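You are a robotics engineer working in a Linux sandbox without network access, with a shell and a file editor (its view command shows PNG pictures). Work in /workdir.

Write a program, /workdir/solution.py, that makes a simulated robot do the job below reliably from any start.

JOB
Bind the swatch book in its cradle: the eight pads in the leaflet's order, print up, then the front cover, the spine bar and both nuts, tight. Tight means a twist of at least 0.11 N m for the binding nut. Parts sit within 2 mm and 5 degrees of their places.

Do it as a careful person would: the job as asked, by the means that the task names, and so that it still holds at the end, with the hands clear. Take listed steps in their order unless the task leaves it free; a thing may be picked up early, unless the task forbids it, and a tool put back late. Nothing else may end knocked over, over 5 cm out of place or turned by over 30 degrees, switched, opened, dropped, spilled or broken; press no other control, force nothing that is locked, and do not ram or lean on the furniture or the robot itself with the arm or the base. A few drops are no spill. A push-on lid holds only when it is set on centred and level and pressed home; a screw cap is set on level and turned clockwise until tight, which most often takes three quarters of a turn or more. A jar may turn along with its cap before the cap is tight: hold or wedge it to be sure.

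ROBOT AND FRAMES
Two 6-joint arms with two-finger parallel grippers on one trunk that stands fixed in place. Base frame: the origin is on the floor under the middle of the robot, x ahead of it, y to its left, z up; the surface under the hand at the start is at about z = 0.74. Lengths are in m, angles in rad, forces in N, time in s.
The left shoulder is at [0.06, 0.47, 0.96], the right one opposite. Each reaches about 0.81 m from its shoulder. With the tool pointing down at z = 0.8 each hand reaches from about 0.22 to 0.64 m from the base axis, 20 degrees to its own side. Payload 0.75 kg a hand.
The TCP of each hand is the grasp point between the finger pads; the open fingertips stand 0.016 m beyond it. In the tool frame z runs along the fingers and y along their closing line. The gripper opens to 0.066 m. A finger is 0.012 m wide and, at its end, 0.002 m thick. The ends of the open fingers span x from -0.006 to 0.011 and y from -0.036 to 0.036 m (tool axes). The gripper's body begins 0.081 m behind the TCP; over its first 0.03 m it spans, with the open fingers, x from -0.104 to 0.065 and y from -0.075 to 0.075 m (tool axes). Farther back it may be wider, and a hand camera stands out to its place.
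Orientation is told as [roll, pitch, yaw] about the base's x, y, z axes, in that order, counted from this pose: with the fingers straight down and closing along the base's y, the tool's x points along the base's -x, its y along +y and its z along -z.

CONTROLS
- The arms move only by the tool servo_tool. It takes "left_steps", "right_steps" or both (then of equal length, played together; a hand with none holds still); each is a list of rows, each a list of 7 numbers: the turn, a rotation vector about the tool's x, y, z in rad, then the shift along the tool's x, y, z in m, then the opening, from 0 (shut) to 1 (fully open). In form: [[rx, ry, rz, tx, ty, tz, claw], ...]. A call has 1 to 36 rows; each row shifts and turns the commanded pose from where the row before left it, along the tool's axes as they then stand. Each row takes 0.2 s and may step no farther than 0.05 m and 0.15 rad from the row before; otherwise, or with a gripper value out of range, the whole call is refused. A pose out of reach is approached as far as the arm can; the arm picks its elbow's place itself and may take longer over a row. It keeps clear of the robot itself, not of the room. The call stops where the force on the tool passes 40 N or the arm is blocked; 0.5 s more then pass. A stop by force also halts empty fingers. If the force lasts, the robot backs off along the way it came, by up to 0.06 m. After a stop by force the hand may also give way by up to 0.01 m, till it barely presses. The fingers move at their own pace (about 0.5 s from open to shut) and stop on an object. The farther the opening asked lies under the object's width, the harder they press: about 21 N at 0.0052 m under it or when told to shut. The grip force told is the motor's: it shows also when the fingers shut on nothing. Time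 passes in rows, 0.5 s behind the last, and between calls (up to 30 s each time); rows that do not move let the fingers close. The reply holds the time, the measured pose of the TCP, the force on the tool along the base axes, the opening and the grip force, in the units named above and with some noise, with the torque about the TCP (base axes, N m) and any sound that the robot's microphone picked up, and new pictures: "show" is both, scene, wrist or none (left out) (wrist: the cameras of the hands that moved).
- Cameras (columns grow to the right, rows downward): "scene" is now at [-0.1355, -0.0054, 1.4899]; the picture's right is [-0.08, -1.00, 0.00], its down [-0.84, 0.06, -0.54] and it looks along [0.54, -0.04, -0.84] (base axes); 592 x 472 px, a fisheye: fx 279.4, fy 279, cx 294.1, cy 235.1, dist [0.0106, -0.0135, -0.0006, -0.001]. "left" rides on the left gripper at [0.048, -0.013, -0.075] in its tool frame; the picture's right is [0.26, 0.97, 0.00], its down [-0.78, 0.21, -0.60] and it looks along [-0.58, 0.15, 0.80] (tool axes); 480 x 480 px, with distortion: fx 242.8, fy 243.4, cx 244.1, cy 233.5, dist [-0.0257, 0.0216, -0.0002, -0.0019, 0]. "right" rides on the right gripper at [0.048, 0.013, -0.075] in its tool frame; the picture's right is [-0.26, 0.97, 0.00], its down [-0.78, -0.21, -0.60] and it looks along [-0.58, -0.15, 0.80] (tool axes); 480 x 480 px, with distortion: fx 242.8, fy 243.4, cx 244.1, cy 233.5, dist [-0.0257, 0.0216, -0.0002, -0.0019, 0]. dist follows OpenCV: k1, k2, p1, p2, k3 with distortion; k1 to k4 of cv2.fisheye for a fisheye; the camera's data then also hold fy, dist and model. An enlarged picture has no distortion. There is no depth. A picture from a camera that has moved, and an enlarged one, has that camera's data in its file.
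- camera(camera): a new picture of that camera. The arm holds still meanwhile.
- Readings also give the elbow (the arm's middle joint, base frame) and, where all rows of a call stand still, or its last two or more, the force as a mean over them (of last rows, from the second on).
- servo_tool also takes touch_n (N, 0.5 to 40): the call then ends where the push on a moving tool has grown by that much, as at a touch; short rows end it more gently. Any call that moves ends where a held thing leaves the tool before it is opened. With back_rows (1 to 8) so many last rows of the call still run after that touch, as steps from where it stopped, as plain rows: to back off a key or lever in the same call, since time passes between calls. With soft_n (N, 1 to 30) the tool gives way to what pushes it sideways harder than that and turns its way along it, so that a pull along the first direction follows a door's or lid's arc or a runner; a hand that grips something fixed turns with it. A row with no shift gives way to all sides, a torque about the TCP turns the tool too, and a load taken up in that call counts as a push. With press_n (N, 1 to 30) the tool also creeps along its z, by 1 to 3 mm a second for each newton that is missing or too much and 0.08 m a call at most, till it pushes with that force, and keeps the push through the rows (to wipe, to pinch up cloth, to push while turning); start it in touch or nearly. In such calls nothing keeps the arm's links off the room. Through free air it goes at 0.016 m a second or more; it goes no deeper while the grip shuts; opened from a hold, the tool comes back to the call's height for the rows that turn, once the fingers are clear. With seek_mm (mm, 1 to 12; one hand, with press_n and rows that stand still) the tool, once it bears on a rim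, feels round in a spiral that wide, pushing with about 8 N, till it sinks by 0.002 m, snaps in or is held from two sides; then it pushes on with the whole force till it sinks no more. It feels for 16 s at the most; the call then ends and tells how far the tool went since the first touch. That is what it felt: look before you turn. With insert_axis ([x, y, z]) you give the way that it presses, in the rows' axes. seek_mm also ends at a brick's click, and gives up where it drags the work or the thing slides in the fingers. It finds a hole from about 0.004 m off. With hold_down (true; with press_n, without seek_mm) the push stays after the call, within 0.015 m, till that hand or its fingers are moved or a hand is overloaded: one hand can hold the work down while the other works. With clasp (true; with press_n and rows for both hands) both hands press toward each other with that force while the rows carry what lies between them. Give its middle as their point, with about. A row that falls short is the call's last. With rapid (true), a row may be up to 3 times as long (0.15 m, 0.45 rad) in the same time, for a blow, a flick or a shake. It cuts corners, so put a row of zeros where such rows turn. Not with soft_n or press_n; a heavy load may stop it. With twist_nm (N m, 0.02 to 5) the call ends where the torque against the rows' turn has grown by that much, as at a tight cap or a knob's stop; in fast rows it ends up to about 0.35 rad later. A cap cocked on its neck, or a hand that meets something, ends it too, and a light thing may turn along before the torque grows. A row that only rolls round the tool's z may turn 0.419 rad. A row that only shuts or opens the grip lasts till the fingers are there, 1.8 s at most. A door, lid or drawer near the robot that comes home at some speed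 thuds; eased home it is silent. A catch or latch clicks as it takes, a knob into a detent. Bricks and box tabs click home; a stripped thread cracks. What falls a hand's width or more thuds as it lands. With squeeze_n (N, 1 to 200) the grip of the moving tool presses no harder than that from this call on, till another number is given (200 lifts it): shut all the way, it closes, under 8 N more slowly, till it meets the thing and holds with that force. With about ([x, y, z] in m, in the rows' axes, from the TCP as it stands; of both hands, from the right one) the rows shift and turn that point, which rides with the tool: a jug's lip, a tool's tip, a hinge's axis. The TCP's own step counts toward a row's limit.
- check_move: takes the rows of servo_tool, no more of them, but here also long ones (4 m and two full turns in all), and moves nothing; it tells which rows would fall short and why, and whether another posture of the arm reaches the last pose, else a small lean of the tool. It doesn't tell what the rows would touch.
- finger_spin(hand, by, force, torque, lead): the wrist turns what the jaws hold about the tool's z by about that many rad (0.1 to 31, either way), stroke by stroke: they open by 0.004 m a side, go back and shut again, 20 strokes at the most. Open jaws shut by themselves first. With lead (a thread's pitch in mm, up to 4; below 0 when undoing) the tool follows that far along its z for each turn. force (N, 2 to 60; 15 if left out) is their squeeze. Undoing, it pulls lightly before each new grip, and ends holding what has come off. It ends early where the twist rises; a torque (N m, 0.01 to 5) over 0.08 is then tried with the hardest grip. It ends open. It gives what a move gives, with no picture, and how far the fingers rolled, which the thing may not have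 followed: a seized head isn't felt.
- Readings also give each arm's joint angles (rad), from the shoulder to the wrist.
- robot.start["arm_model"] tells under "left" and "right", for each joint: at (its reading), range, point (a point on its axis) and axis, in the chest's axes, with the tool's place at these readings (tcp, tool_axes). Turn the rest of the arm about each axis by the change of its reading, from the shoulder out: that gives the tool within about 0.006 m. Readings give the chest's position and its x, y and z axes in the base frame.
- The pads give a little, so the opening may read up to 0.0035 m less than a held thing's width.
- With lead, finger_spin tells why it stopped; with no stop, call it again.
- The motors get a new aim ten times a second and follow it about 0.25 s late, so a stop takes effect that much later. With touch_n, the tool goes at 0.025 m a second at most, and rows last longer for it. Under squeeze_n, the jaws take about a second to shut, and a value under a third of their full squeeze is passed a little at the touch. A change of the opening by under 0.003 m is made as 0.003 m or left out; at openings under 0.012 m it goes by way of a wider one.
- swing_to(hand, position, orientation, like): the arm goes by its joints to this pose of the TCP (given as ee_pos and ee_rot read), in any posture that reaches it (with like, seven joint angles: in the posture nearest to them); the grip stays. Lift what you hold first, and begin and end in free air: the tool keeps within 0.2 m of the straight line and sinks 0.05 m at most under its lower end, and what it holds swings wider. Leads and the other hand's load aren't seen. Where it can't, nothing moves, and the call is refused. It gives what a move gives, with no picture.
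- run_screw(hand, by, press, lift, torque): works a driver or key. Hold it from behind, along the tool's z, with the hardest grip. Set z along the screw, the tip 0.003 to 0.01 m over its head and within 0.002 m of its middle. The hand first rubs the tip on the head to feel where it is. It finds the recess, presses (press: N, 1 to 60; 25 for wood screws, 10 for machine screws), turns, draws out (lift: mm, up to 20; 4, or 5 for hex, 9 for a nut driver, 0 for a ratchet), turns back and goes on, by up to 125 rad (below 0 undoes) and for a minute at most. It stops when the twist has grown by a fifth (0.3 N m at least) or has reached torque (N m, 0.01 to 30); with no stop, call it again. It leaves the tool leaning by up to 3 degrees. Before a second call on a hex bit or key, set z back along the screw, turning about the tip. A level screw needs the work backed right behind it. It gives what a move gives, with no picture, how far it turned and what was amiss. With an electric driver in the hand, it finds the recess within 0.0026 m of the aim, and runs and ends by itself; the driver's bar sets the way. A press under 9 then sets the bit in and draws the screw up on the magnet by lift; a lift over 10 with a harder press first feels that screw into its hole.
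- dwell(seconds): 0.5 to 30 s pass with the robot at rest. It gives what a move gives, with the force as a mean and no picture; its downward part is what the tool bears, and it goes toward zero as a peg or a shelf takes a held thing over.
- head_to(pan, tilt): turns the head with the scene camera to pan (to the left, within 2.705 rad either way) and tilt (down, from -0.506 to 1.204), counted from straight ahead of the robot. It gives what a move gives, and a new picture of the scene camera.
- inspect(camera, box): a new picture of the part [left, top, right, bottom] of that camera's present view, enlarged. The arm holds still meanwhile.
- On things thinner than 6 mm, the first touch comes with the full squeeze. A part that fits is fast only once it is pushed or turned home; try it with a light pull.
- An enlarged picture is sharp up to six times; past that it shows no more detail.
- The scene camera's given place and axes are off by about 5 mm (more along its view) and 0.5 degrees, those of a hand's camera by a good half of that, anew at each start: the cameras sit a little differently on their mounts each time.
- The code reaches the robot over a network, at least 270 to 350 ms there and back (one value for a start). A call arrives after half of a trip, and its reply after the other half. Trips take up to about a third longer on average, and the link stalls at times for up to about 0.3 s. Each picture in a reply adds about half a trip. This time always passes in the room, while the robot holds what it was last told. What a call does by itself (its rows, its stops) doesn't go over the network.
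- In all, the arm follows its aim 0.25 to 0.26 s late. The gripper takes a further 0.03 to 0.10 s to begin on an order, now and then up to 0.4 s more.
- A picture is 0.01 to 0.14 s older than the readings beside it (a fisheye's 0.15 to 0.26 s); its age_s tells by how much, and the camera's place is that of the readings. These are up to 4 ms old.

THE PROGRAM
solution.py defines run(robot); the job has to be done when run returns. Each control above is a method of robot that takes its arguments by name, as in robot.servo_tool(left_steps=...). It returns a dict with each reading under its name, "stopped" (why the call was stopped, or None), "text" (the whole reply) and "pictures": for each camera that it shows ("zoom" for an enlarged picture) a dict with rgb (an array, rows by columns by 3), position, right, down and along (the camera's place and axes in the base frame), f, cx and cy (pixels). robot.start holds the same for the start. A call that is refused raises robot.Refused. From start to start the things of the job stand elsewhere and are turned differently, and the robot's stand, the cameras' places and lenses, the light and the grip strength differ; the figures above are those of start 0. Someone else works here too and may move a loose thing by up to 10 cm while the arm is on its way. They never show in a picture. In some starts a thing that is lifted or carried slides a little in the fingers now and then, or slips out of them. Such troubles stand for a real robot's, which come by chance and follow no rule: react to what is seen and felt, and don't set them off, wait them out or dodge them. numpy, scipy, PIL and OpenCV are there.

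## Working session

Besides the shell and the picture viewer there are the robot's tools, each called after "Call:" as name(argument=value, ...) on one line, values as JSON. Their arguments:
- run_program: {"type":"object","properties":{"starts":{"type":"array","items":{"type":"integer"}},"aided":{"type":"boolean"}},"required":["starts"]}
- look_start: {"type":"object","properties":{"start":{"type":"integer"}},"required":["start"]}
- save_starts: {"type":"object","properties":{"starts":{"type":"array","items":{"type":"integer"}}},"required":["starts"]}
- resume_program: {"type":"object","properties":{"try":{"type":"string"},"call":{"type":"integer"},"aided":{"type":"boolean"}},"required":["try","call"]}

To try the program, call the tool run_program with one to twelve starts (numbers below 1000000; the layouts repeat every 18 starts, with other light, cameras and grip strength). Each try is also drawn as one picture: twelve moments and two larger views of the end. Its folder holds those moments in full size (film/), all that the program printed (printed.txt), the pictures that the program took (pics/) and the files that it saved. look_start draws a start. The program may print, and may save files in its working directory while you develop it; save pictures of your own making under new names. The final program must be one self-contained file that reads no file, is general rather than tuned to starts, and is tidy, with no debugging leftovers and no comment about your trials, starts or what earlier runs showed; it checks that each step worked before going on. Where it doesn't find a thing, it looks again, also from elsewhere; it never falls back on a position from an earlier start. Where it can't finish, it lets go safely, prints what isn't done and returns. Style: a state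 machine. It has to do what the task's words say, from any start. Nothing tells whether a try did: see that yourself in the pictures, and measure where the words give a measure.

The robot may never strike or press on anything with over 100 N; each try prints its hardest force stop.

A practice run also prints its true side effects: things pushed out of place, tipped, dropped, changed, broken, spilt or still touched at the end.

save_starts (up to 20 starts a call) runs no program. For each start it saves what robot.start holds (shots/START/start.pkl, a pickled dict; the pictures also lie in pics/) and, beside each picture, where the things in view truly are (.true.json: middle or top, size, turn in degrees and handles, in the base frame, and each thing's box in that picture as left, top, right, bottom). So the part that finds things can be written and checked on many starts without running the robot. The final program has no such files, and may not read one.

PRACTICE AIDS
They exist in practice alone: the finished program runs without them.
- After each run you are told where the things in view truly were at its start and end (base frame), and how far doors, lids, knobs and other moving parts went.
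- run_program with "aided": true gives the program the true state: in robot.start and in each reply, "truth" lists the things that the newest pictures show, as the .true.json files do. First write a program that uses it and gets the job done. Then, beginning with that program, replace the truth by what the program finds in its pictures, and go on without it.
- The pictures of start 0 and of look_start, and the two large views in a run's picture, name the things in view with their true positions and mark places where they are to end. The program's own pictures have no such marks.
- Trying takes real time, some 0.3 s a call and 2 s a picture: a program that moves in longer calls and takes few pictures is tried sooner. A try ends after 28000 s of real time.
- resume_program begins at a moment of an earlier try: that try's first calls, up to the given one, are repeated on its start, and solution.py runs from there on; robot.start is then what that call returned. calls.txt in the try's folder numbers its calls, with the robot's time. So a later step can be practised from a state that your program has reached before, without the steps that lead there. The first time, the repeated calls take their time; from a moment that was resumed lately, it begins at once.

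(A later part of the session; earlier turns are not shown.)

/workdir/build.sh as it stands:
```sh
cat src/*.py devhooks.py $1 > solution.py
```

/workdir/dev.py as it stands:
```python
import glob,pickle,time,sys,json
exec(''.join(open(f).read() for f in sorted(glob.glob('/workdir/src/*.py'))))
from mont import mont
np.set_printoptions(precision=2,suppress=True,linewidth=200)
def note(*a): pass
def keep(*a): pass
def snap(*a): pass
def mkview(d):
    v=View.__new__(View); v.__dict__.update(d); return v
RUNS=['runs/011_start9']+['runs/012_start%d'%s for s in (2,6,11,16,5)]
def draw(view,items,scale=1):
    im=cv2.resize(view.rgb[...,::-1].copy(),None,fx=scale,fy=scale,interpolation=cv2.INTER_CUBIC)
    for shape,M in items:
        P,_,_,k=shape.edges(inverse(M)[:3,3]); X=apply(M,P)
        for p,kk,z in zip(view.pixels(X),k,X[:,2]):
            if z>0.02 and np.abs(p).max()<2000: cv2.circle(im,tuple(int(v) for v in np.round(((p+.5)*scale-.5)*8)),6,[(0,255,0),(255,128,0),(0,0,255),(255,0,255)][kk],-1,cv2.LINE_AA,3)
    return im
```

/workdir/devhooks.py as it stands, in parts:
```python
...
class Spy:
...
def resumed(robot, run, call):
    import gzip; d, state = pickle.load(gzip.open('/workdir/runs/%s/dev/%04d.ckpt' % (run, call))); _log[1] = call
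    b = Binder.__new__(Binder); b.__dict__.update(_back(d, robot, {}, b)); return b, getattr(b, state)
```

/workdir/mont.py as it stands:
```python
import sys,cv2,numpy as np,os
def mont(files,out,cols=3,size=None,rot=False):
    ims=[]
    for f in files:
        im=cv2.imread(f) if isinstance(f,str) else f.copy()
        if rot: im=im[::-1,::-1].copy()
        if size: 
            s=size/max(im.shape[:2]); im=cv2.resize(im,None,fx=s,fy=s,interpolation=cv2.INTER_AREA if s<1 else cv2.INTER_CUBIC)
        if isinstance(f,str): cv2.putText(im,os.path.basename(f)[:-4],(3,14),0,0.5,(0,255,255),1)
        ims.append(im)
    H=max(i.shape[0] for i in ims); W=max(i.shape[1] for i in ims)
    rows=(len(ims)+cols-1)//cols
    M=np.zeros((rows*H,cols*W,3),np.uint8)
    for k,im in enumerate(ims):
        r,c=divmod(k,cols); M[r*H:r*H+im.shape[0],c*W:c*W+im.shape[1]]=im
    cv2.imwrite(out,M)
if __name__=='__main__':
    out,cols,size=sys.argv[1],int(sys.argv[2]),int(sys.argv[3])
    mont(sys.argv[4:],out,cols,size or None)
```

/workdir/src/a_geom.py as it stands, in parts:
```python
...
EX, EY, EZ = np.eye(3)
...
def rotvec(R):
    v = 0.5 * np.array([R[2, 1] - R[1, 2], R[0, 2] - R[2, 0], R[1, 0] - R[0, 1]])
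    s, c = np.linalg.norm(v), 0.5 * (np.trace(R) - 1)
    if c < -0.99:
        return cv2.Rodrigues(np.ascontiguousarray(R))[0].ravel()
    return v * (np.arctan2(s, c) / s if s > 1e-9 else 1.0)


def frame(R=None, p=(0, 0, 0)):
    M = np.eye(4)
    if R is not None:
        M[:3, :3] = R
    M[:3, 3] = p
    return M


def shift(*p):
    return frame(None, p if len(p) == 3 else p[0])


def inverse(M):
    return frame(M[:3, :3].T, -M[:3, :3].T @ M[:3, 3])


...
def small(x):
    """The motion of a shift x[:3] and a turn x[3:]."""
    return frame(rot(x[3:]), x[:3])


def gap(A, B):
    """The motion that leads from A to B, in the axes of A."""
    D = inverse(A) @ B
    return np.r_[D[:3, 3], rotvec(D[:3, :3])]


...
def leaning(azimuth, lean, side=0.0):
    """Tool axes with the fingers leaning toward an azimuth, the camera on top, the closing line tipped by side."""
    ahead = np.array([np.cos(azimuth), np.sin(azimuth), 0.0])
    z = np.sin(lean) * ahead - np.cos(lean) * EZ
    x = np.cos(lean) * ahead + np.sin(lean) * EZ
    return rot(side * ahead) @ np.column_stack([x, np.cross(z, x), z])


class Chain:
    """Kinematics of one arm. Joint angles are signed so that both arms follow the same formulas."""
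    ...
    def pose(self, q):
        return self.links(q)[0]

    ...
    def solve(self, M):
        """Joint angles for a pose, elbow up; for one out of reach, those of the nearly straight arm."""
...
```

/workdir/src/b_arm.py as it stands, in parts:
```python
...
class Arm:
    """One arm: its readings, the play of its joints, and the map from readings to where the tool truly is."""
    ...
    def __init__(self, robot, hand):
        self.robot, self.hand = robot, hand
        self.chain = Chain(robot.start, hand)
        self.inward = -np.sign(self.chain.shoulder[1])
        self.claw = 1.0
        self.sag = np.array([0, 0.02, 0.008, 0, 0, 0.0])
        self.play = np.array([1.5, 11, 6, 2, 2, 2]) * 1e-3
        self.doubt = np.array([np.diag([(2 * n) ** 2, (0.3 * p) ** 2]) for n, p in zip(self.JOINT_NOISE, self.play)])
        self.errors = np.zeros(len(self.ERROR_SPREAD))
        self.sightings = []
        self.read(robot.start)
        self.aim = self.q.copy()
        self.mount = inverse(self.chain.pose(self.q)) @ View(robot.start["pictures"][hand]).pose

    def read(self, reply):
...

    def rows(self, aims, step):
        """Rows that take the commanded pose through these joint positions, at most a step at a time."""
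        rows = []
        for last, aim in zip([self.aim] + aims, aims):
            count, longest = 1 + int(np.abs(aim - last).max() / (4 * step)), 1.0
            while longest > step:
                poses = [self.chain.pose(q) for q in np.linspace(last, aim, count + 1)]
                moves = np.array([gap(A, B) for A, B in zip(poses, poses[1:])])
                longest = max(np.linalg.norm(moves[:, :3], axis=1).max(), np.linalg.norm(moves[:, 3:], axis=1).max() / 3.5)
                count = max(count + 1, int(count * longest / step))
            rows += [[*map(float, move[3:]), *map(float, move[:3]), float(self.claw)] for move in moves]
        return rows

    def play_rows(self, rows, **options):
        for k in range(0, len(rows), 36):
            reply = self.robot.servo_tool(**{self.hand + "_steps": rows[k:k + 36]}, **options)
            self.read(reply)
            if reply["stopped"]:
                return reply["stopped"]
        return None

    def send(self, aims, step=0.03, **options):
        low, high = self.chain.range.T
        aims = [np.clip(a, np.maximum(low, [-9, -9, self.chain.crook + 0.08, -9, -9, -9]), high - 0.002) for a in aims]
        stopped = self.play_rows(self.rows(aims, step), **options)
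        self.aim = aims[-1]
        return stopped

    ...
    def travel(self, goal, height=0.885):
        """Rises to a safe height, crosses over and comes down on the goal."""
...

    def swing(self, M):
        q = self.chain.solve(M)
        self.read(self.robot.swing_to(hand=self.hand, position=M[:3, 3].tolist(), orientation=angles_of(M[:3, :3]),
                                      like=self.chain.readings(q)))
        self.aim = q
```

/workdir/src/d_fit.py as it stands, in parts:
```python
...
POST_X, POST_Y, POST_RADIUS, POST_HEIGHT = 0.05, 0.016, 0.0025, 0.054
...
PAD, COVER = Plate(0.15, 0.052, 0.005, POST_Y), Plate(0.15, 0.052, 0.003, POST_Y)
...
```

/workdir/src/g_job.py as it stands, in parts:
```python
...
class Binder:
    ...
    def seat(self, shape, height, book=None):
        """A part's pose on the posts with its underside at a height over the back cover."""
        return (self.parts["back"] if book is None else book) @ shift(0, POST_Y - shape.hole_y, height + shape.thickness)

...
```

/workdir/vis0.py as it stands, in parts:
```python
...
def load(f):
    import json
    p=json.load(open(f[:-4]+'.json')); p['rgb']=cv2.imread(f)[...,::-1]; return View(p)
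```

```bash
cd /workdir; cat runs/015_start9/log.txt | cut -c1-170; ls runs/015_start9/dev | tr '\n' ' '
```

```text
   0 == survey [] 
   7 == calibrate ['purple'] t=0
  13 sight left 4.875 [  0.27  -2.2    1.62 -23.96  17.87  37.5 ]
  15 sight left 1.988 [ 0.48  0.23  0.56  2.71  0.02 -3.19]
  17 sight left 3.969 [ 0.15  1.21  0.7   9.6   6.77 -0.33]
  19 sight left 4.951 [ 0.55 -1.36 -1.87 -0.84 -6.17  2.2 ]
  21 sight left 5.915 [ 0.08 -1.99  0.11 -8.1   0.05  1.21]
  24 sight left 4 [ 0.86  0.24  0.23 -2.28 -7.66 -0.2 ]
  24 left errors [ -6.23  10.56 -13.73  18.46  35.69   3.09   3.41   1.85   2.14  -4.22   5.3   -0.69  -0.22   0.17   0.34   0.52  -2.99   0.09]
  24 grasp left 0 (0.03, 30, 0)
  30 book left [-0.42  0.35  1.25  2.39 -1.54 -2.61] [0.8552631578947368, 0.39473684210526316, 0.8941176470588236, 0.9310344827586207]
  37 sight right 4.967 [  8.35   7.94  -6.86  43.31 -64.79  60.36]
  39 sight right 1.976 [-1.3   2.16  2.17  7.52  0.44 -2.73]
  41 sight right 3.983 [-1.45 -0.29  0.08 -1.01  1.13  0.02]
  43 sight right 3.66 [ 0.44 -0.35  1.27  2.4  -4.49  3.8 ]
  45 sight right 5.988 [ 0.41  1.25 -1.26  7.45  2.38  4.82]
  49 sight right 5 [-0.01  0.33  0.39 -4.03  5.24  2.09]
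  49 right errors [-19.63  -9.1   17.19  63.96  13.56  25.9    3.44  -1.39   1.86  -3.05  -0.95  -2.08  -0.1   -0.39  -0.31  -1.29   2.74   0.66]
  49 grasp right 0 (0.03, 30, 0)
  54 book right [ 0.68  0.92  1.7  -0.26 -2.05 -4.01] [0.948051948051948, 0.7291666666666666, 0.9659090909090909, 0.8780487804878049]
  55 == choose ['purple'] t=167
  55 grasp left inf None
  55 grasp right 0 (0.03, 30, 0)
  55 == pick ['purple'] t=167
  57 above [-0.6   0.04  0.79  3.05 -0.79 -1.19] 1 1
  63 down [ 0.16  0.35 -0.    0.24 -0.48 -1.57] 1 1
  63 at grasp [  0.32  -1.7    0.5    0.24 -14.65   2.7 ]
  64 width 0.0512 12.5
  66 held [  0.57  -1.3   -1.07 -10.95  -1.56 -15.68] 1 1
  66 == thread ['purple'] t=0
  68 held [ 0.13  0.08  0.07 -4.26  0.49 -0.27] 1 0.9286
  80 hover 12 [-2.12  1.   -0.14 16.75 -4.77  2.66]
  82 in [-3.21  0.57 -4.17  0.06  6.86  6.09]
  83 held [ 0.03  0.01  0.17  1.58  0.59 -0.65] 1 1
  84 down 0.03834 [ -5.35   0.04 -11.83 -14.16  12.76   5.83]
  85 down 0.02869 [  4.04   0.21   6.75  12.18 -18.4   -2.61]
  86 down 0.01903 [  3.58   0.26   3.57  12.18 -19.07  -2.28]
  87 down 0.009373 [  1.03   0.23   1.19   7.5  -11.96   0.88]
  90 laid [-2.31  0.25 -2.26  7.45  7.62 -4.9 ] 0.9649 0.8214
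  90 == choose ['blue'] t=0
  90 grasp left 0 (0.03, 30, 0)
  90 grasp right 4.243 (0.066, 35, 3)
  91 == pick ['blue'] t=219
  93 above [ 0.49 -0.78  1.07  2.31 -5.01 -4.56] 1 1
  97 down [-0.39 -0.22 -1.17  1.89 -4.38  4.3 ] 0.9241 0.8571
  98 at grasp [ -0.06  -1.07  -0.33  -3.25 -10.97   4.03]
  99 width 0.0512 12.7
 101 held [ 0.76  0.83  0.56 -8.04 -2.37 -7.64] 0.9403 0.8571
 101 == thread ['blue'] t=0
 103 held [-0.07 -0.02 -0.13  1.    0.55 -0.17] 0.8507 0.5714
 106 hover 3 [-0.    0.17 -0.55 -1.98 -8.56  2.3 ]
 108 in [-1.61  0.33 -3.45  3.98  8.72  3.31]
 109 held [-0.03  0.03 -0.07 -0.43  4.36  0.2 ] 0.8507 0.5714
 110 down 0.03848 [ -7.08   0.3  -12.75  13.41  16.84  -4.37]
 111 down 0.02896 [ -5.91   0.2  -11.56   5.85   4.48  -5.84]
 112 STOPPED servo_tool stopped in row 1 (left hand): the held thing left the tool; the commanded pose is now the measured one
 112 down 0.01945 [ -1.31  -1.74  -5.41 -16.15  -9.11  -4.67]
 113 down 0.009928 [ -6.62  -2.91 -15.16  -2.55  12.41   0.6 ]
 116 laid [ 1.88 -0.37 -0.23 18.36 -1.99 21.69] 0.2477 0
 116 TROUBLE the part doesn't lie on the book
0000.ckpt 0007.ckpt 0030_001_book.jpg 0030_002_book.jpg 0054_003_book.jpg 0054_004_book.jpg 0055.ckpt 0057_005_above.jpg 0063_006_down.jpg 0066.ckpt 0066_007_held.jpg 0068_008_held.jpg 0081_009_hover.jpg 0083_010_held.jpg 0090.ckpt 0090_011_laid.jpg 0091.ckpt 0093_012_above.jpg 0097_013_down.jpg 0101.ckpt 0101_014_held.jpg 0103_015_held.jpg 0107_016_hover.jpg 0109_017_held.jpg 0116_018_laid.jpg 
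```

```bash
cd /workdir; d=runs/015_start9/dev; python mont.py tmp/a.png 3 640 $d/0054_004* $d/0081* $d/0083* $d/0090_* $d/0109* $d/0116*
```

```text
(no output)
```

View /workdir/tmp/a.png

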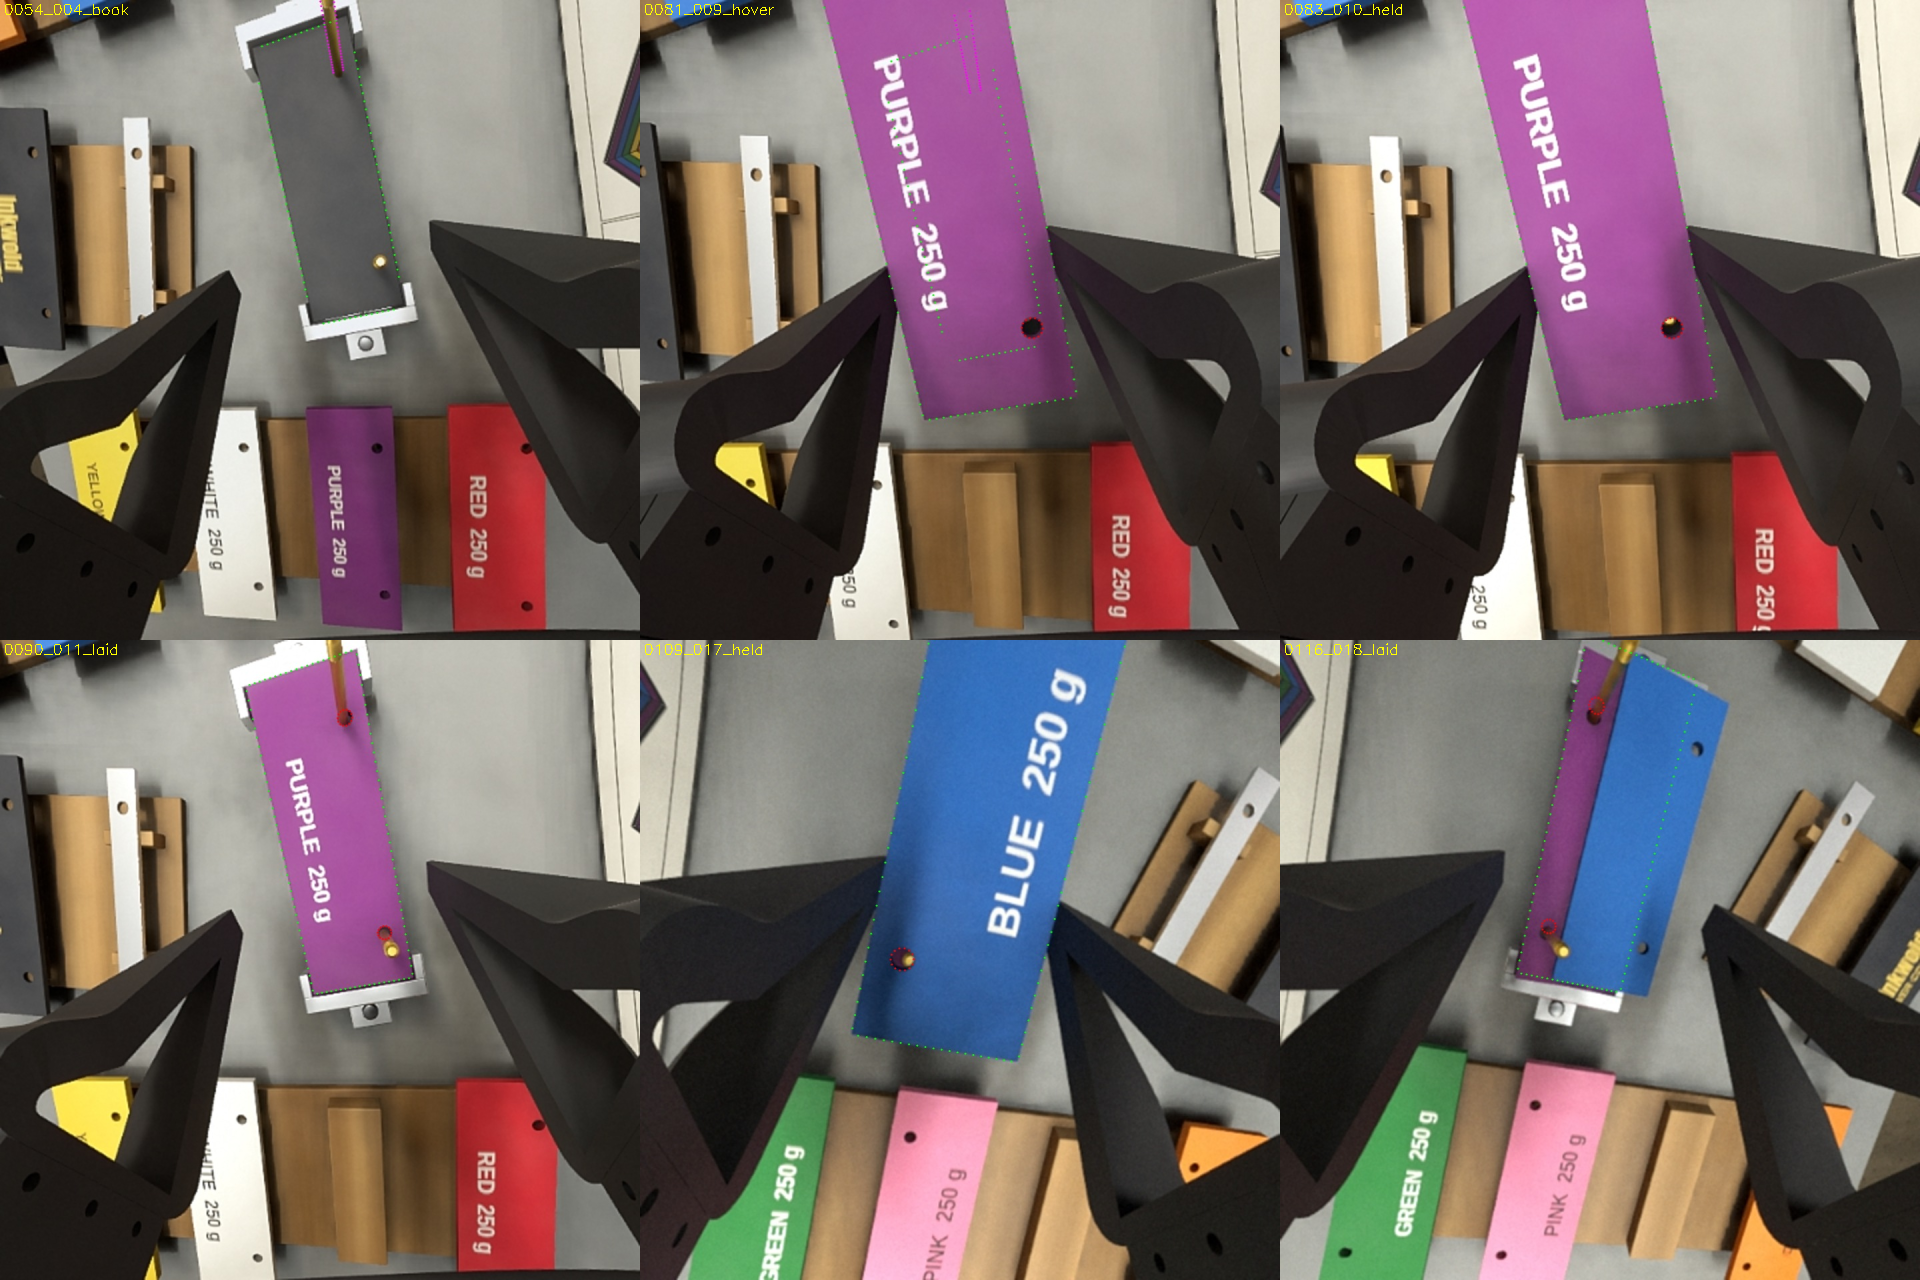

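```bash
cd /workdir; cat > e8.py <<'E'

def run(robot):
    robot=Spy(robot); b,state=resumed(robot,'015_start9',66); arm=b.arm
    arm.travel(b.seat(PAD,POST_HEIGHT+0.06,b.books['right'])@inverse(b.held),0.87)
    C=[arm.chain.pose(arm.aim)]; log=[]; rng=np.random.default_rng(1)
    def go(tag,steps,**k):
        rows=[]
        for d in steps:
            N=shift(d)@C[0]; m=gap(C[0],N); C[0]=N; rows.append([*map(float,m[3:]),*map(float,m[:3]),0.0])
        arm.play_rows(rows,**k); log.append((tag,C[0].copy(),arm.q.copy(),robot.last['right_joint angles'],robot.last['right_ee_pos'],robot.last['time']))
    home=C[0][:3,3].copy()
    for n,L in ((1,.012),(3,.012),(6,.012),(12,.012),(24,.012)):
        for i in range(8):
            j=home+rng.uniform(-1.5,1.5,3)*1e-3*(i>2)-C[0][:3,3]
            go('A%d'%n,[j+L*EZ,0*EZ,0*EZ]+[-L/n*EZ]*n)
    for st in (.0005,.001,.002,.004):
        go('up',[home+.02*EZ-C[0][:3,3],0*EZ]+[-.004*EZ]*3)
        for i in range(12): go('B%g'%(st*1e3),[-st*EZ])
    pickle.dump((log,vars(arm.chain)),open('data.pkl','wb'))
E
sh build.sh e8.py
```

```text
(no output)
```

Call:
resume_program(try="015_start9", call=66)

```text
start 9: the program ran to its end; ended at 381 s after 93 calls; force stops 0; side effects: swatch purple is still touched; swatch purple does not stay where it was left; picture: runs/016_start9/film.png
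truly, at the start (base frame, m): purple swatch pad middle [0.49, -0.215, 0.76], turned -98.0 degrees; blue swatch pad middle [0.416, 0.187, 0.76], turned -89.0 degrees; green swatch pad middle [0.584, 0.191, 0.76], turned -89.0 degrees; yellow swatch pad middle [0.324, -0.19, 0.76], turned -98.0 degrees; orange swatch pad middle [0.332, 0.185, 0.76], turned -89.0 degrees; red swatch pad middle [0.573, -0.227, 0.76], turned -98.0 degrees; pink swatch pad middle [0.5, 0.189, 0.76], turned -89.0 degrees; white swatch pad middle [0.407, -0.203, 0.76], turned -98.0 degrees; front cover middle [0.314, 0.007, 0.759], turned -105.0 degrees; spine bar middle [0.397, -0.015, 0.759], turned -105.0 degrees; binding nut middle [0.387, -0.334, 0.746], turned 117.0 degrees; binding nut middle [0.503, -0.373, 0.746], turned 95.0 degrees; cover rest middle [0.353, -0.003, 0.749], turned -105.0 degrees; pad rest middle [0.458, 0.188, 0.749], turned -89.0 degrees; back cover middle [0.518, -0.01, 0.791], turned -90.0 degrees; pad rest middle [0.449, -0.209, 0.749], turned -98.0 degrees
truly, at the end (base frame, m): purple swatch pad middle [0.531, -0.015, 0.853], turned -90.0 degrees; blue swatch pad middle [0.416, 0.187, 0.76], turned -89.0 degrees; green swatch pad middle [0.584, 0.191, 0.76], turned -89.0 degrees; yellow swatch pad middle [0.324, -0.19, 0.76], turned -98.0 degrees; orange swatch pad middle [0.332, 0.185, 0.76], turned -89.0 degrees; red swatch pad middle [0.573, -0.227, 0.76], turned -98.0 degrees; pink swatch pad middle [0.5, 0.189, 0.76], turned -89.0 degrees; white swatch pad middle [0.407, -0.202, 0.76], turned -98.0 degrees; front cover middle [0.314, 0.007, 0.759], turned -105.0 degrees; spine bar middle [0.397, -0.015, 0.759], turned -105.0 degrees; back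 cover middle [0.518, -0.01, 0.791], turned -90.0 degrees; pad rest middle [0.449, -0.209, 0.749], turned -98.0 degrees; leaflet middle [0.747, 0.016, 0.873], turned -90.0 degrees; cover rest middle [0.353, -0.003, 0.749], turned -105.0 degrees; pad rest middle [0.458, 0.188, 0.749], turned -89.0 degrees; yellow t-shirt middle [0.508, 0.658, 0.753], its own corners (two of the hem, then the upper outer ends) [[0.302, 0.792, 0.742], [0.441, 0.493, 0.744], [0.535, 0.533, 0.741], [0.646, 0.878, 0.742]], the middle of its top edge [0.636, 0.587, 0.742], 58% lying open
```

```bash
cd /workdir; cat > t2.py <<'E'
exec(open('dev.py').read())
log,c=pickle.load(open('runs/016_start9/data.pkl','rb')); ch=Chain.__new__(Chain); ch.__dict__.update(c)
tags=list(dict.fromkeys(l[0] for l in log))
for t in tags:
    L=[l for l in log if l[0]==t]; dp=np.array([ch.pose(l[2])[:3,3]-l[1][:3,3] for l in L])*1e3; dq=np.array([l[2]-ch.solve(l[1]) for l in L])*1e3
    print(t,'mean',dp.mean(0),'std',dp.std(0),'q',dq.mean(0).round(1),dq.std(0).round(1))
    if t in('A6','B1','B4'):
        for a,b,l in zip(dp,dq,L): print('    ',a,b.round(1))
E
python t2.py
```

```text
A1 mean [-0.47  0.18  2.83] std [0.95 0.57 1.54] q [ 1.  -0.6 -9.3 -3.5 12.   5.5] [1.2 3.4 7.2 0.8 3.6 2.1]
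A3 mean [0.42 1.   2.73] std [0.45 0.56 1.74] q [  1.1   5.2 -19.8  -4.   15.7   6.8] [0.9 3.5 4.4 0.5 2.2 1.1]
A6 mean [-0.4   0.82 -0.43] std [0.68 0.8  3.04] q [  1.8   7.2 -13.7  -3.6  11.7   5.9] [1.3 4.4 3.6 0.4 2.1 0.7]
     [0.2  1.02 1.54] [  1.4   7.1 -19.9  -4.2  15.9   6.6]
     [0.26 1.   0.74] [  1.3   7.2 -17.2  -3.4  12.6   6.5]
     [-0.4   0.53 -1.5 ] [  1.5   8.  -12.   -3.5  10.4   4.5]
     [0.09 0.85 3.1 ] [  1.3   0.7 -11.9  -3.2   9.9   5.3]
     [-1.57  0.96 -5.64] [  2.9  15.8 -14.2  -3.3  13.4   6. ]
     [0.23 0.39 2.06] [  0.8   2.2 -11.9  -3.9  10.4   6.4]
     [-0.7  -0.64 -4.83] [ 0.2 10.7 -7.1 -3.2  9.1  6.5]
     [-1.28  2.45  1.13] [  4.8   5.5 -15.1  -3.8  11.5   5.1]
A12 mean [-2.37 -0.87 -7.47] std [1.28 1.25 4.06] q [ 1.3  7.3  8.2 -0.4 -0.6 -1.4] [ 1.3  1.5 13.1  2.3  7.2  5.1]
A24 mean [ 0.75 -1.46  2.42] std [2.49 0.55 4.93] q [ -3.    3.7 -16.7  -2.4  20.3   1.1] [ 2.2  6.2 25.2  2.5 16.3  5.5]
up mean [ 5.14 -1.    6.18] std [0.58 0.54 3.39] q [ -7.1  23.5 -66.6  -5.4  50.4   9.8] [0.5 4.1 6.4 0.6 3.4 2. ]
B0.5 mean [ 4.61 -1.09  7.78] std [0.24 0.12 0.43] q [ -6.4  17.7 -61.   -6.4  48.9  10.4] [0.2 0.3 1.5 0.4 1.4 0.7]
B1 mean [ 5.24 -1.09  7.82] std [0.25 0.23 0.62] q [ -7.2  19.1 -63.5  -6.2  49.3   9.8] [0.2 1.8 4.5 0.4 2.5 1.1]
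     [ 5.46 -0.75  8.17] [ -6.9  22.  -70.1  -6.3  52.6  10.8]
     [ 5.53 -0.77  8.67] [ -6.9  21.3 -70.3  -6.8  52.9  11.8]
     [ 5.51 -0.8   8.09] [ -7.1  21.2 -68.2  -6.1  51.1  11.1]
     [ 5.44 -1.03  8.1 ] [ -7.2  20.3 -66.8  -6.6  51.1  10.8]
     [ 5.15 -0.96  7.12] [ -6.7  20.2 -63.5  -6.7  48.4   8.4]
     [ 5.17 -1.03  7.81] [ -7.2  19.1 -63.3  -5.6  49.1   9.5]
     [ 5.24 -1.05  8.53] [ -7.2  18.8 -65.2  -6.1  51.3  10.6]
     [ 5.19 -1.31  7.8 ] [ -7.3  18.2 -62.1  -6.5  49.2   9.7]
     [ 4.81 -1.3   6.5 ] [ -7.1  17.6 -56.5  -5.4  44.9   7.8]
     [ 4.72 -1.39  7.12] [ -7.1  17.2 -58.   -5.9  47.4   8.8]
     [ 5.19 -1.38  7.54] [ -7.5  16.8 -58.3  -5.9  46.2   9.8]
     [ 5.4  -1.28  8.34] [ -7.5  16.2 -59.8  -6.3  46.9   9.2]
B2 mean [ 5.2  -1.57  7.41] std [0.29 0.22 2.08] q [ -7.8  16.  -56.4  -5.7  45.3   8.5] [0.3 4.7 3.3 0.5 1.9 0.7]
B4 mean [ 5.96 -1.01  8.16] std [0.55 0.45 2.44] q [ -7.9  16.5 -59.8  -6.3  45.9   9. ] [0.3 4.5 4.4 0.6 2.3 1.1]
     [ 5.39 -1.37  4.42] [ -7.7  26.  -66.3  -6.3  50.2   9.1]
     [ 4.89 -1.77  3.03] [ -7.5  23.2 -56.7  -6.1  44.2   9.5]
     [ 5.22 -1.74  4.7 ] [ -8.1  20.9 -57.3  -5.2  44.9   7.2]
     [ 6.07 -1.01  8.88] [ -7.6  17.1 -62.9  -7.2  47.2  10.5]
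     [ 5.8  -0.97  8.91] [ -7.7  14.1 -56.8  -5.4  43.1   7.8]
     [ 6.   -1.15  9.89] [ -8.2  13.  -58.1  -5.7  45.5   8.2]
     [ 6.42 -0.53  9.85] [ -7.6  15.2 -62.3  -6.7  46.1   9.3]
     [ 6.83 -0.43 10.29] [ -8.1  17.  -67.3  -6.9  50.1  10. ]
     [ 6.34 -0.89  9.4 ] [ -8.1  14.4 -59.7  -6.8  46.3   9.2]
     [ 6.61 -0.35 10.2 ] [ -7.8  14.3 -61.9  -6.8  46.6   9.7]
     [ 5.84 -1.2   9.39] [ -8.2  10.2 -51.7  -6.1  42.7   7. ]
     [ 6.06 -0.71  8.92] [ -7.8  13.  -55.8  -6.5  44.2  10.1]
```

```bash
cd /workdir; cat > t2.py <<'E'
exec(open('dev.py').read())
log,c=pickle.load(open('runs/016_start9/data.pkl','rb')); ch=Chain.__new__(Chain); ch.__dict__.update(c)
t0=0
for l in log[:55]:
    M=ch.pose(l[2]); print(l[0],'%.1f'%(l[5]-t0),(M[:3,3]-l[1][:3,3])*1e3,rotvec(M[:3,:3]@l[1][:3,:3].T).round(3)*1e3,((l[2]-ch.solve(l[1]))*1e3).round(0)); t0=l[5]
print(l[2])
E
python t2.py; sed -n 70,72p runs/016_start9/calls.txt | cut -c1-300; grep -c . runs/016_start9/calls.txt; ls runs/016_start9
```

```text
A1 189.1 [-1.61 -0.37  1.64] [-3.  3.  2.] [ 1. -5.  3. -2.  6.  2.]
A1 1.6 [-1.29 -0.27  2.54] [-4.  1.  3.] [ 1. -5. -1. -3.  9.  3.]
A1 1.7 [-0.34  0.7   5.12] [-0. -2.  3.] [  1.  -3. -11.  -3.  13.   4.]
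A1 1.7 [ 1.25 -0.4   4.  ] [-1.  0. -2.] [ -1.   1. -16.  -4.  15.   7.]
A1 1.7 [-0.03 -0.47  3.13] [-2.  1. -1.] [-0. -2. -7. -3. 10.  5.]
A1 1.7 [-1.62  0.86  0.52] [-4.  5.  2.] [ 3.  2. -7. -3. 10.  6.]
A1 1.7 [-0.55  0.6   1.19] [-5.  5.  1.] [  2.   5. -14.  -4.  15.   8.]
A1 1.6 [0.4  0.81 4.5 ] [-2.  1.  1.] [  1.   2. -20.  -4.  18.   8.]
A3 2.1 [0.57 1.3  5.34] [-0. -2.  3.] [  1.   2. -22.  -4.  18.   6.]
A3 2.1 [0.12 0.96 3.18] [-2.  0.  3.] [  1.   3. -17.  -3.  15.   5.]
A3 2.1 [0.27 0.9  3.4 ] [-2.  1.  2.] [  1.   3. -18.  -4.  16.   7.]
A3 2.1 [-0.41  0.72  3.24] [-1.  1.  0.] [  2.  -0. -11.  -3.  12.   7.]
A3 2.0 [0.87 0.34 0.14] [-4.  5.  0.] [ -0.  10. -21.  -4.  16.   7.]
A3 2.1 [ 1.03  0.21 -0.13] [-4.  4. -1.] [ -0.  10. -19.  -4.  14.   7.]
A3 2.1 [0.15 1.88 2.6 ] [-2.  0.  3.] [  3.   7. -22.  -5.  16.   7.]
A3 2.1 [0.79 1.71 4.04] [-1.  1.  1.] [  1.   7. -27.  -4.  19.   9.]
A6 2.7 [0.2  1.02 1.54] [-4.  3.  2.] [  1.   7. -20.  -4.  16.   7.]
A6 2.6 [0.26 1.   0.74] [-3.  3.  1.] [  1.   7. -17.  -3.  13.   7.]
A6 2.7 [-0.4   0.53 -1.5 ] [-6.  5.  2.] [  1.   8. -12.  -4.  10.   5.]
A6 2.7 [0.09 0.85 3.1 ] [-1. -1.  1.] [  1.   1. -12.  -3.  10.   5.]
A6 2.6 [-1.57  0.96 -5.64] [-10.  12.   3.] [  3.  16. -14.  -3.  13.   6.]
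A6 2.7 [0.23 0.39 2.06] [-2.  1. -1.] [  1.   2. -12.  -4.  10.   6.]
A6 2.7 [-0.7  -0.64 -4.83] [-9. 11. -2.] [ 0. 11. -7. -3.  9.  6.]
A6 2.7 [-1.28  2.45  1.13] [-3.  1.  5.] [  5.   5. -15.  -4.  12.   5.]
A12 3.9 [-0.35  0.75 -1.7 ] [-5.  5. -1.] [  2.   8. -11.  -4.   9.   7.]
A12 3.9 [-1.14  0.06 -3.43] [-7.  8.  0.] [ 2.  7. -5. -3.  7.  5.]
A12 3.8 [-1.96 -0.16 -5.36] [-8.  9.  4.] [ 2.  7.  1. -2.  4. -0.]
A12 3.9 [-1.31 -1.17 -5.13] [-9.  9.  1.] [-0.  7.  2. -2.  4.  1.]
A12 3.9 [-3.34  0.24 -7.58] [-9. 11.  5.] [ 4.  7. 10.  0. -2. -2.]
A12 3.9 [ -2.98  -2.42 -11.92] [-13.  17.   2.] [-0. 10. 17.  2. -5. -5.]
A12 3.8 [ -4.12  -1.21 -10.58] [-10.  13.   4.] [  2.   4.  24.   2. -11.  -7.]
A12 3.9 [ -3.75  -3.02 -14.04] [-14.  17.   3.] [ -0.   8.  27.   2. -11.  -9.]
A24 6.3 [-2.51 -2.01 -5.16] [-8.  8.  3.] [-0. -2. 18.  0. -4. -5.]
A24 6.3 [-1.7  -1.85 -1.88] [-6.  7.  4.] [-1. -2.  8.  1.  4. -4.]
A24 6.3 [-1.66 -2.19 -0.98] [-6.  8.  5.] [-2. -2.  5.  0. 10. -4.]
A24 6.3 [ 0.33 -1.4   2.44] [-3.  2.  4.] [-2. -1. -7. -2. 13. -1.]
A24 6.3 [ 0.91 -0.93  4.72] [-4.  1.  5.] [ -2.   2. -21.  -4.  23.   2.]
A24 6.3 [ 2.71 -1.56  1.58] [-6.  7.  1.] [ -5.  14. -34.  -4.  30.   6.]
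A24 6.3 [ 2.85 -0.39  7.71] [-2.  2.  6.] [ -4.  10. -46.  -4.  40.   6.]
A24 6.3 [ 5.09 -1.38 10.95] [-0. -0.  1.] [ -7.  10. -56.  -6.  46.  11.]
up 2.0 [ 4.98 -0.57  8.82] [-2.  1.  3.] [ -6.  18. -64.  -6.  48.  10.]
B0.5 1.0 [ 4.34 -1.09  7.15] [-4.  5.  3.] [ -6.  18. -60.  -6.  48.  10.]
B0.5 1.1 [ 4.2  -1.23  7.34] [-5.  5.  3.] [ -6.  17. -59.  -6.  49.  11.]
B0.5 1.2 [ 4.66 -0.9   7.74] [-3.  2.  3.] [ -6.  17. -60.  -6.  46.  10.]
B0.5 1.0 [ 4.71 -0.93  7.96] [-3.  3.  3.] [ -6.  17. -61.  -6.  47.  10.]
B0.5 1.1 [ 4.51 -0.93  7.6 ] [-4.  3.  4.] [ -6.  18. -60.  -6.  48.   9.]
B0.5 1.1 [ 4.37 -1.25  7.13] [-5.  5.  3.] [ -7.  18. -59.  -6.  49.  10.]
B0.5 1.1 [ 4.48 -1.24  7.48] [-5.  5.  3.] [ -7.  18. -61.  -6.  50.  11.]
B0.5 1.0 [ 4.51 -1.21  7.88] [-5.  5.  3.] [ -7.  18. -62.  -6.  50.  11.]
B0.5 1.1 [ 4.72 -1.11  8.31] [-5.  4.  3.] [ -7.  18. -64.  -7.  52.  12.]
B0.5 1.1 [ 4.86 -1.05  8.  ] [-4.  3.  3.] [ -7.  18. -62.  -7.  49.  10.]
B0.5 1.1 [ 4.94 -1.08  8.22] [-4.  3.  3.] [ -7.  18. -63.  -7.  50.  11.]
B0.5 1.1 [ 4.99 -1.03  8.51] [-4.  3.  2.] [ -7.  17. -63.  -7.  50.  11.]
up 1.9 [ 5.99 -0.4  10.22] [-1.  1.  4.] [ -7.  22. -76.  -6.  55.  11.]
B1 1.0 [ 5.46 -0.75  8.17] [-3.  3.  3.] [ -7.  22. -70.  -6.  53.  11.]
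[0.63 0.87 0.79 0.37 1.18 2.04]
70 192.4 s servo_tool
71 194.1 s servo_tool
72 195.8 s servo_tool
159
calls.txt
data.pkl
film
film.png
pics
printed.txt
solution.py
```

```bash
cd /workdir; cat > t2.py <<'E'
exec(open('dev.py').read())
log,c=pickle.load(open('runs/016_start9/data.pkl','rb')); ch=Chain.__new__(Chain); ch.__dict__.update(c)
R=log[0][1][:3,:3]; Q=1e-4
p=log[0][1][:3,3].copy(); prev=p.copy(); out=[]
for l in log[1:]:
    t=l[0]; d=l[1][:3,3]-prev; prev=l[1][:3,3]
    if t[0]=='A': n=int(t[1:]); st=[d+.012*EZ]+[-.012/n*EZ]*n
    elif t=='up': st=[d+.012*EZ]+[-.004*EZ]*3
    else: st=[d]
    for s in st: p=p+R@(np.round(R.T@s/Q)*Q)
    M=ch.pose(l[2]); out.append((t,(M[:3,3]-p)*1e3,(l[2]-ch.solve(frame(R,p)))*1e3,l[2]*1e3,ch.solve(frame(R,p))*1e3))
for t in dict.fromkeys(o[0] for o in out):
    O=[o for o in out if o[0]==t]; a=np.array([o[1] for o in O]); b=np.array([o[2] for o in O])
    print(t,a.mean(0),a.std(0),b.mean(0).round(1),b.std(0).round(1))
    if t in('A6','A24','B1','B2'):
        for o in O: print('    ',o[1],o[2].round(1),o[3].round(1),o[4][:3].round(1))
E
python t2.py
```

```text
A1 [-0.39  0.16  3.04] [0.9  0.53 1.56] [ 0.9 -0.7 -9.8 -3.6 12.4  5.7] [1.3 2.8 5.8 0.5 2.9 1.7]
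A3 [-0.3   0.6   3.23] [0.44 0.55 1.68] [  1.3   0.6 -12.7  -3.6  13.3   6. ] [1.  2.8 4.  0.5 2.2 0.9]
A6 [-0.76  0.04  0.98] [0.54 0.8  2.98] [ 1.   2.1 -8.9 -3.4 12.2  5.2] [1.3 4.6 2.8 0.4 1.8 0.7]
     [-0.76  0.43  2.53] [  1.6   0.6 -10.7  -3.8  13.5   5.7] [ 639.6  855.5  857.5  379.1 1124.1 2023.1] [638.1 854.9 868.3]
     [-0.5   0.37  1.84] [ 1.2  1.3 -9.6 -3.1 11.1  5.7] [ 639.5  855.6  860.2  380.  1120.9 2023. ] [638.3 854.3 869.8]
     [-0.97 -0.13 -0.3 ] [ 1.1  2.7 -5.9 -3.3  9.9  3.9] [ 639.7  856.4  865.4  379.8 1118.7 2021.1] [638.6 853.7 871.3]
     [-0.35  0.09  4.44] [ 0.7 -4.6 -6.4 -3.   9.9  4.6] [ 640.   857.1  850.5  378.7 1124.4 2025.2] [639.3 861.7 856.9]
     [-1.87  0.12 -4.18] [ 2.  10.8 -9.9 -3.2 14.2  5.3] [ 639.7  856.5  876.   381.4 1117.2 2018.9] [637.7 845.7 885.9]
     [ 0.09 -0.49  3.65] [-0.3 -2.4 -8.6 -3.8 12.   5.8] [ 639.7  856.9  855.7  378.6 1121.6 2025.2] [640.1 859.3 864.3]
     [-0.65 -1.57 -3.09] [-1.2  6.7 -5.4 -3.2 11.8  6. ] [ 639.9  856.2  872.8  379.6 1117.2 2024.7] [641.1 849.4 878.2]
     [-1.06  1.46  2.95] [  3.1   1.9 -14.5  -3.9  14.9   4.6] [ 640.   856.4  857.6  380.  1122.8 2019.5] [636.9 854.5 872.1]
A12 [-1.53  0.35 -3.9 ] [0.99 0.7  3.2 ] [  2.2  11.3 -11.4  -3.7  13.6   6. ] [1.6 3.8 3.2 0.7 2.2 1.3]
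A24 [-2.06  1.11  1.51] [0.6  0.42 2.33] [ 3.7  0.4 -7.4 -3.4 12.2  5.4] [0.8 3.7 3.  0.7 1.6 1.4]
     [-2.17  0.9  -1.51] [ 3.7  5.5 -8.  -4.2 12.3  6.6] [ 638.1  846.8  895.1  383.8 1104.7 2011.3] [634.4 841.3 903. ]
     [-2.25  0.98  0.43] [ 3.5  2.3 -7.7 -3.1 13.5  5.3] [ 637.1  846.3  885.7  383.9 1112.6 2012.1] [633.6 844.  893.5]
     [-3.09  0.55  0.  ] [ 3.6 -0.4 -1.5 -2.2 11.9  3.3] [ 636.4  846.4  882.2  383.7 1117.8 2012.2] [632.8 846.8 883.8]
     [-2.04  1.27  2.16] [ 4.  -2.4 -3.8 -3.3  8.4  4.1] [ 636.6  846.6  874.6  382.  1117.3 2014.2] [632.6 849.  878.4]
     [-2.33  1.63  3.18] [ 4.9 -2.5 -7.1 -4.3 12.   5.1] [ 633.3  854.8  850.7  380.  1133.8 2016.1] [628.5 857.3 857.8]
     [-1.45  0.85 -1.26] [  2.8   6.6 -10.4  -3.7  12.    7.3] [ 633.5  854.5  855.7  379.8 1134.  2021.1] [630.7 847.9 866.1]
     [-2.24  1.89  3.57] [  4.6  -1.3 -10.2  -2.7  14.    4.5] [ 632.   857.7  834.3  379.9 1146.9 2019.2] [627.4 859.  844.5]
     [-0.91  0.81  5.5 ] [  2.1  -4.4 -10.2  -3.3  13.3   7.3] [ 631.9  859.3  820.2  377.  1154.1 2028.2] [629.7 863.7 830.4]
up [-1.32  1.18  0.8 ] [0.58 0.4  3.15] [  2.8   5.6 -14.8  -2.7  15.2   6.1] [0.3 3.9 5.  0.5 2.6 1.8]
B0.5 [-1.75  1.    2.09] [0.16 0.12 0.31] [ 3.2  0.7 -9.6 -3.4 13.5  6.2] [0.1 0.4 0.8 0.3 1.1 0.6]
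B1 [-1.36  1.17  2.16] [0.23 0.11 0.58] [  3.    1.9 -12.   -3.2  13.6   6.1] [0.2 0.8 2.6 0.4 1.6 0.9]
     [-1.19  1.29  2.33] [  3.    3.2 -14.9  -3.2  15.2   6.1] [ 631.3  865.1  793.8  373.6 1178.3 2035.1] [628.3 861.9 808.7]
     [-1.11  1.31  2.86] [  3.    2.8 -15.8  -3.7  15.9   7.3] [ 631.3  865.   795.5  373.6 1176.1 2035. ] [628.3 862.3 811.4]
     [-1.12  1.32  2.32] [  2.9   3.  -14.4  -3.1  14.4   6.7] [ 631.1  865.7  799.6  374.8 1171.8 2033.2] [628.2 862.7 814. ]
     [-1.17  1.13  2.36] [  2.8   2.4 -13.7  -3.6  14.6   6.6] [ 631.   865.6  803.   374.8 1169.2 2031.8] [628.2 863.1 816.7]
     [-1.45  1.24  1.41] [  3.4   2.6 -11.   -3.7  12.3   4.3] [ 631.5  866.2  808.3  375.2 1164.1 2028.2] [628.1 863.6 819.2]
     [-1.43  1.21  2.13] [  3.    1.8 -11.5  -2.6  13.3   5.6] [ 631.   865.8  810.3  376.8 1162.3 2028.3] [628.1 864.1 821.8]
     [-1.35  1.23  2.89] [  2.9   1.8 -14.1  -3.2  15.8   6.9] [ 631.   866.3  810.3  376.7 1162.  2028.2] [628.  864.6 824.3]
     [-1.39  1.01  2.19] [  2.9   1.5 -11.5  -3.5  14.    6.2] [ 630.9  866.6  815.3  376.9 1157.4 2026.2] [628.  865.1 826.8]
     [-1.76  1.06  0.92] [ 3.2  1.2 -6.6 -2.4 10.   4.4] [ 631.1  866.8  822.7  378.5 1150.7 2023.2] [627.9 865.6 829.3]
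     [-1.83  1.01  1.57] [ 3.2  1.1 -8.7 -3.  12.9  5.6] [ 631.1  867.2  823.   378.4 1150.8 2023.2] [627.9 866.2 831.8]
     [-1.35  1.06  2.04] [ 2.9  0.9 -9.6 -3.1 11.9  6.7] [ 630.7  867.6  824.5  378.9 1147.1 2023. ] [627.8 866.7 834.2]
     [-1.13  1.2   2.87] [  2.9   0.6 -11.7  -3.5  13.    6.3] [ 630.7  867.9  824.9  379.1 1145.4 2021.3] [627.8 867.3 836.6]
B2 [-1.24  0.78  2.22] [0.37 0.21 2.15] [ 2.3  0.3 -9.  -2.9 12.2  5.6] [0.4 3.6 1.9 0.4 1.2 0.7]
     [-1.75  0.87 -0.89] [  2.9   5.7 -10.   -2.8  12.7   5.7] [ 630.8  867.1  804.9  375.1 1170.8 2032. ] [627.9 861.3 814.8]
     [-1.43  1.11  0.53] [  3.1   4.8 -12.7  -3.5  13.9   6.3] [ 631.   867.3  806.8  375.3 1166.6 2030.4] [627.9 862.5 819.5]
     [-1.32  0.74  0.39] [  2.3   4.2 -10.9  -2.7  13.2   4.4] [ 630.3  867.9  813.1  377.  1160.6 2026.2] [627.9 863.7 824. ]
     [-1.59  0.66  0.39] [ 2.3  2.8 -8.2 -2.  12.1  5.3] [ 630.3  867.7  820.3  378.7 1154.2 2024.8] [628.  864.9 828.4]
     [-1.46  0.53  1.13] [ 2.2  1.7 -8.6 -2.7 12.8  5.9] [ 630.2  867.9  824.2  378.9 1149.7 2023.2] [628.  866.2 832.8]
     [-1.76  0.28  0.41] [ 2.3  1.3 -5.7 -3.4 11.8  6.1] [ 630.4  868.8  831.3  379.2 1143.4 2021.1] [628.1 867.5 837. ]
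     [-1.39  0.7   1.72] [ 2.6 -0.2 -6.5 -3.3 10.3  5.4] [ 630.7  868.7  834.6  380.3 1136.8 2018.1] [628.1 868.9 841.2]
     [-0.99  0.89  3.66] [  2.1  -1.2 -10.5  -2.8  13.2   5.4] [ 630.3  869.2  834.7  381.7 1134.6 2015.9] [628.2 870.4 845.2]
     [-0.82  0.93  3.79] [ 2.3 -2.7 -8.  -3.3  9.9  5.7] [ 630.5  869.2  841.2  382.2 1126.2 2013.9] [628.2 871.9 849.1]
     [-0.86  0.75  4.52] [ 1.9 -4.1 -7.5 -2.6 11.   5. ] [ 630.1  869.3  845.5  383.9 1122.3 2011. ] [628.2 873.5 853. ]
     [-0.86  0.98  5.69] [  2.3  -4.8 -10.2  -3.5  13.6   7.1] [ 630.6  870.3  846.5  384.  1119.9 2011. ] [628.3 875.1 856.8]
     [-0.67  0.88  5.33] [ 1.8 -4.5 -9.3 -2.5 12.2  5.4] [ 630.1  872.2  851.2  386.  1113.6 2007. ] [628.3 876.7 860.4]
B4 [-0.77  1.07  3.43] [0.46 0.4  2.54] [  2.2  -0.3 -11.7  -3.   13.2   5.8] [0.2 4.  4.2 0.6 2.2 1.1]
```

```bash
cd /workdir; python - <<'E'
s=open('src/b_arm.py').read()
a=s.index("    def rows(self"); b=s.index("    def play_rows")
s=s[:a]+'''    def rows(self, aims, step):
        """Rows that take the commanded pose through these joint positions, at most a step at a time."""
        rows = []
        for last, aim in zip([self.aim] + aims, aims):
            count, longest = 1 + int(np.abs(aim - last).max() / (4 * step)), 1.0
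            while longest > step:
                poses = [self.chain.pose(q) for q in np.linspace(last, aim, count + 1)]
                moves = np.array([gap(A, B) for A, B in zip(poses, poses[1:])])
                longest = max(np.linalg.norm(moves[:, :3], axis=1).max(), np.linalg.norm(moves[:, 3:], axis=1).max() / 3.5)
                count = max(count + 1, int(count * longest / step))
            for M in poses[1:]:
                # The robot keeps four decimals of a row, so what is rounded off goes into the next one.
                move = np.round(gap(self.command, M), 4)
                self.command = self.command @ small(move)
                rows.append([*move[3:].tolist(), *move[:3].tolist(), float(self.claw)])
        return rows

'''+s[b:]
s=s.replace('''        self.aim = self.q.copy()
        self.mount''','''        self.aim, self.command = self.q.copy(), self.chain.pose(self.q)
        self.mount''')
a=s.index("\n    def swing")
s=s[:a]
open('src/b_arm.py','w').write(s)
E
cat > e8.py <<'E'

def run(robot):
    robot=Spy(robot); arm=Arm(robot,'right'); log=[]
    def raw(tag,rows):
        for r in rows: arm.command=arm.command@small(np.r_[r[3:6],r[:3]])
        arm.play_rows([list(map(float,r))+[1.0] for r in rows]); arm.aim=arm.chain.solve(arm.command); log.append((tag,arm.command.copy(),arm.q.copy(),robot.last['time']))
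    arm.travel(frame(leaning(np.pi/2,0.52),[.518,-.04,.9]))
    raw('z',[[0,0,0,0,0,.002]]*4)
    for i in range(24): raw('z.2',[[0,0,0,0,0,.0002]])
    for i in range(14): raw('z1',[[0,0,0,0,0,.001]])
    for i in range(10): raw('z1s',[[0,0,0,0,0,.0002]]*5)
    raw('r',[[0,0,.01,0,0,0]]*2)
    for i in range(14): raw('r1',[[0,0,.001,0,0,0]])
    for j in range(6):
        for sg in (1,-1):
            for i in range(8):
                arm.send([arm.aim+sg*(.003 if j in(1,2) else .0015)*np.eye(6)[j]],0.012); log.append(('j%d'%j,arm.command.copy(),arm.q.copy(),robot.last['time']))
    pickle.dump((log,vars(arm.chain)),open('data.pkl','wb'))
E
sh build.sh e8.py
```

```text
(no output)
```

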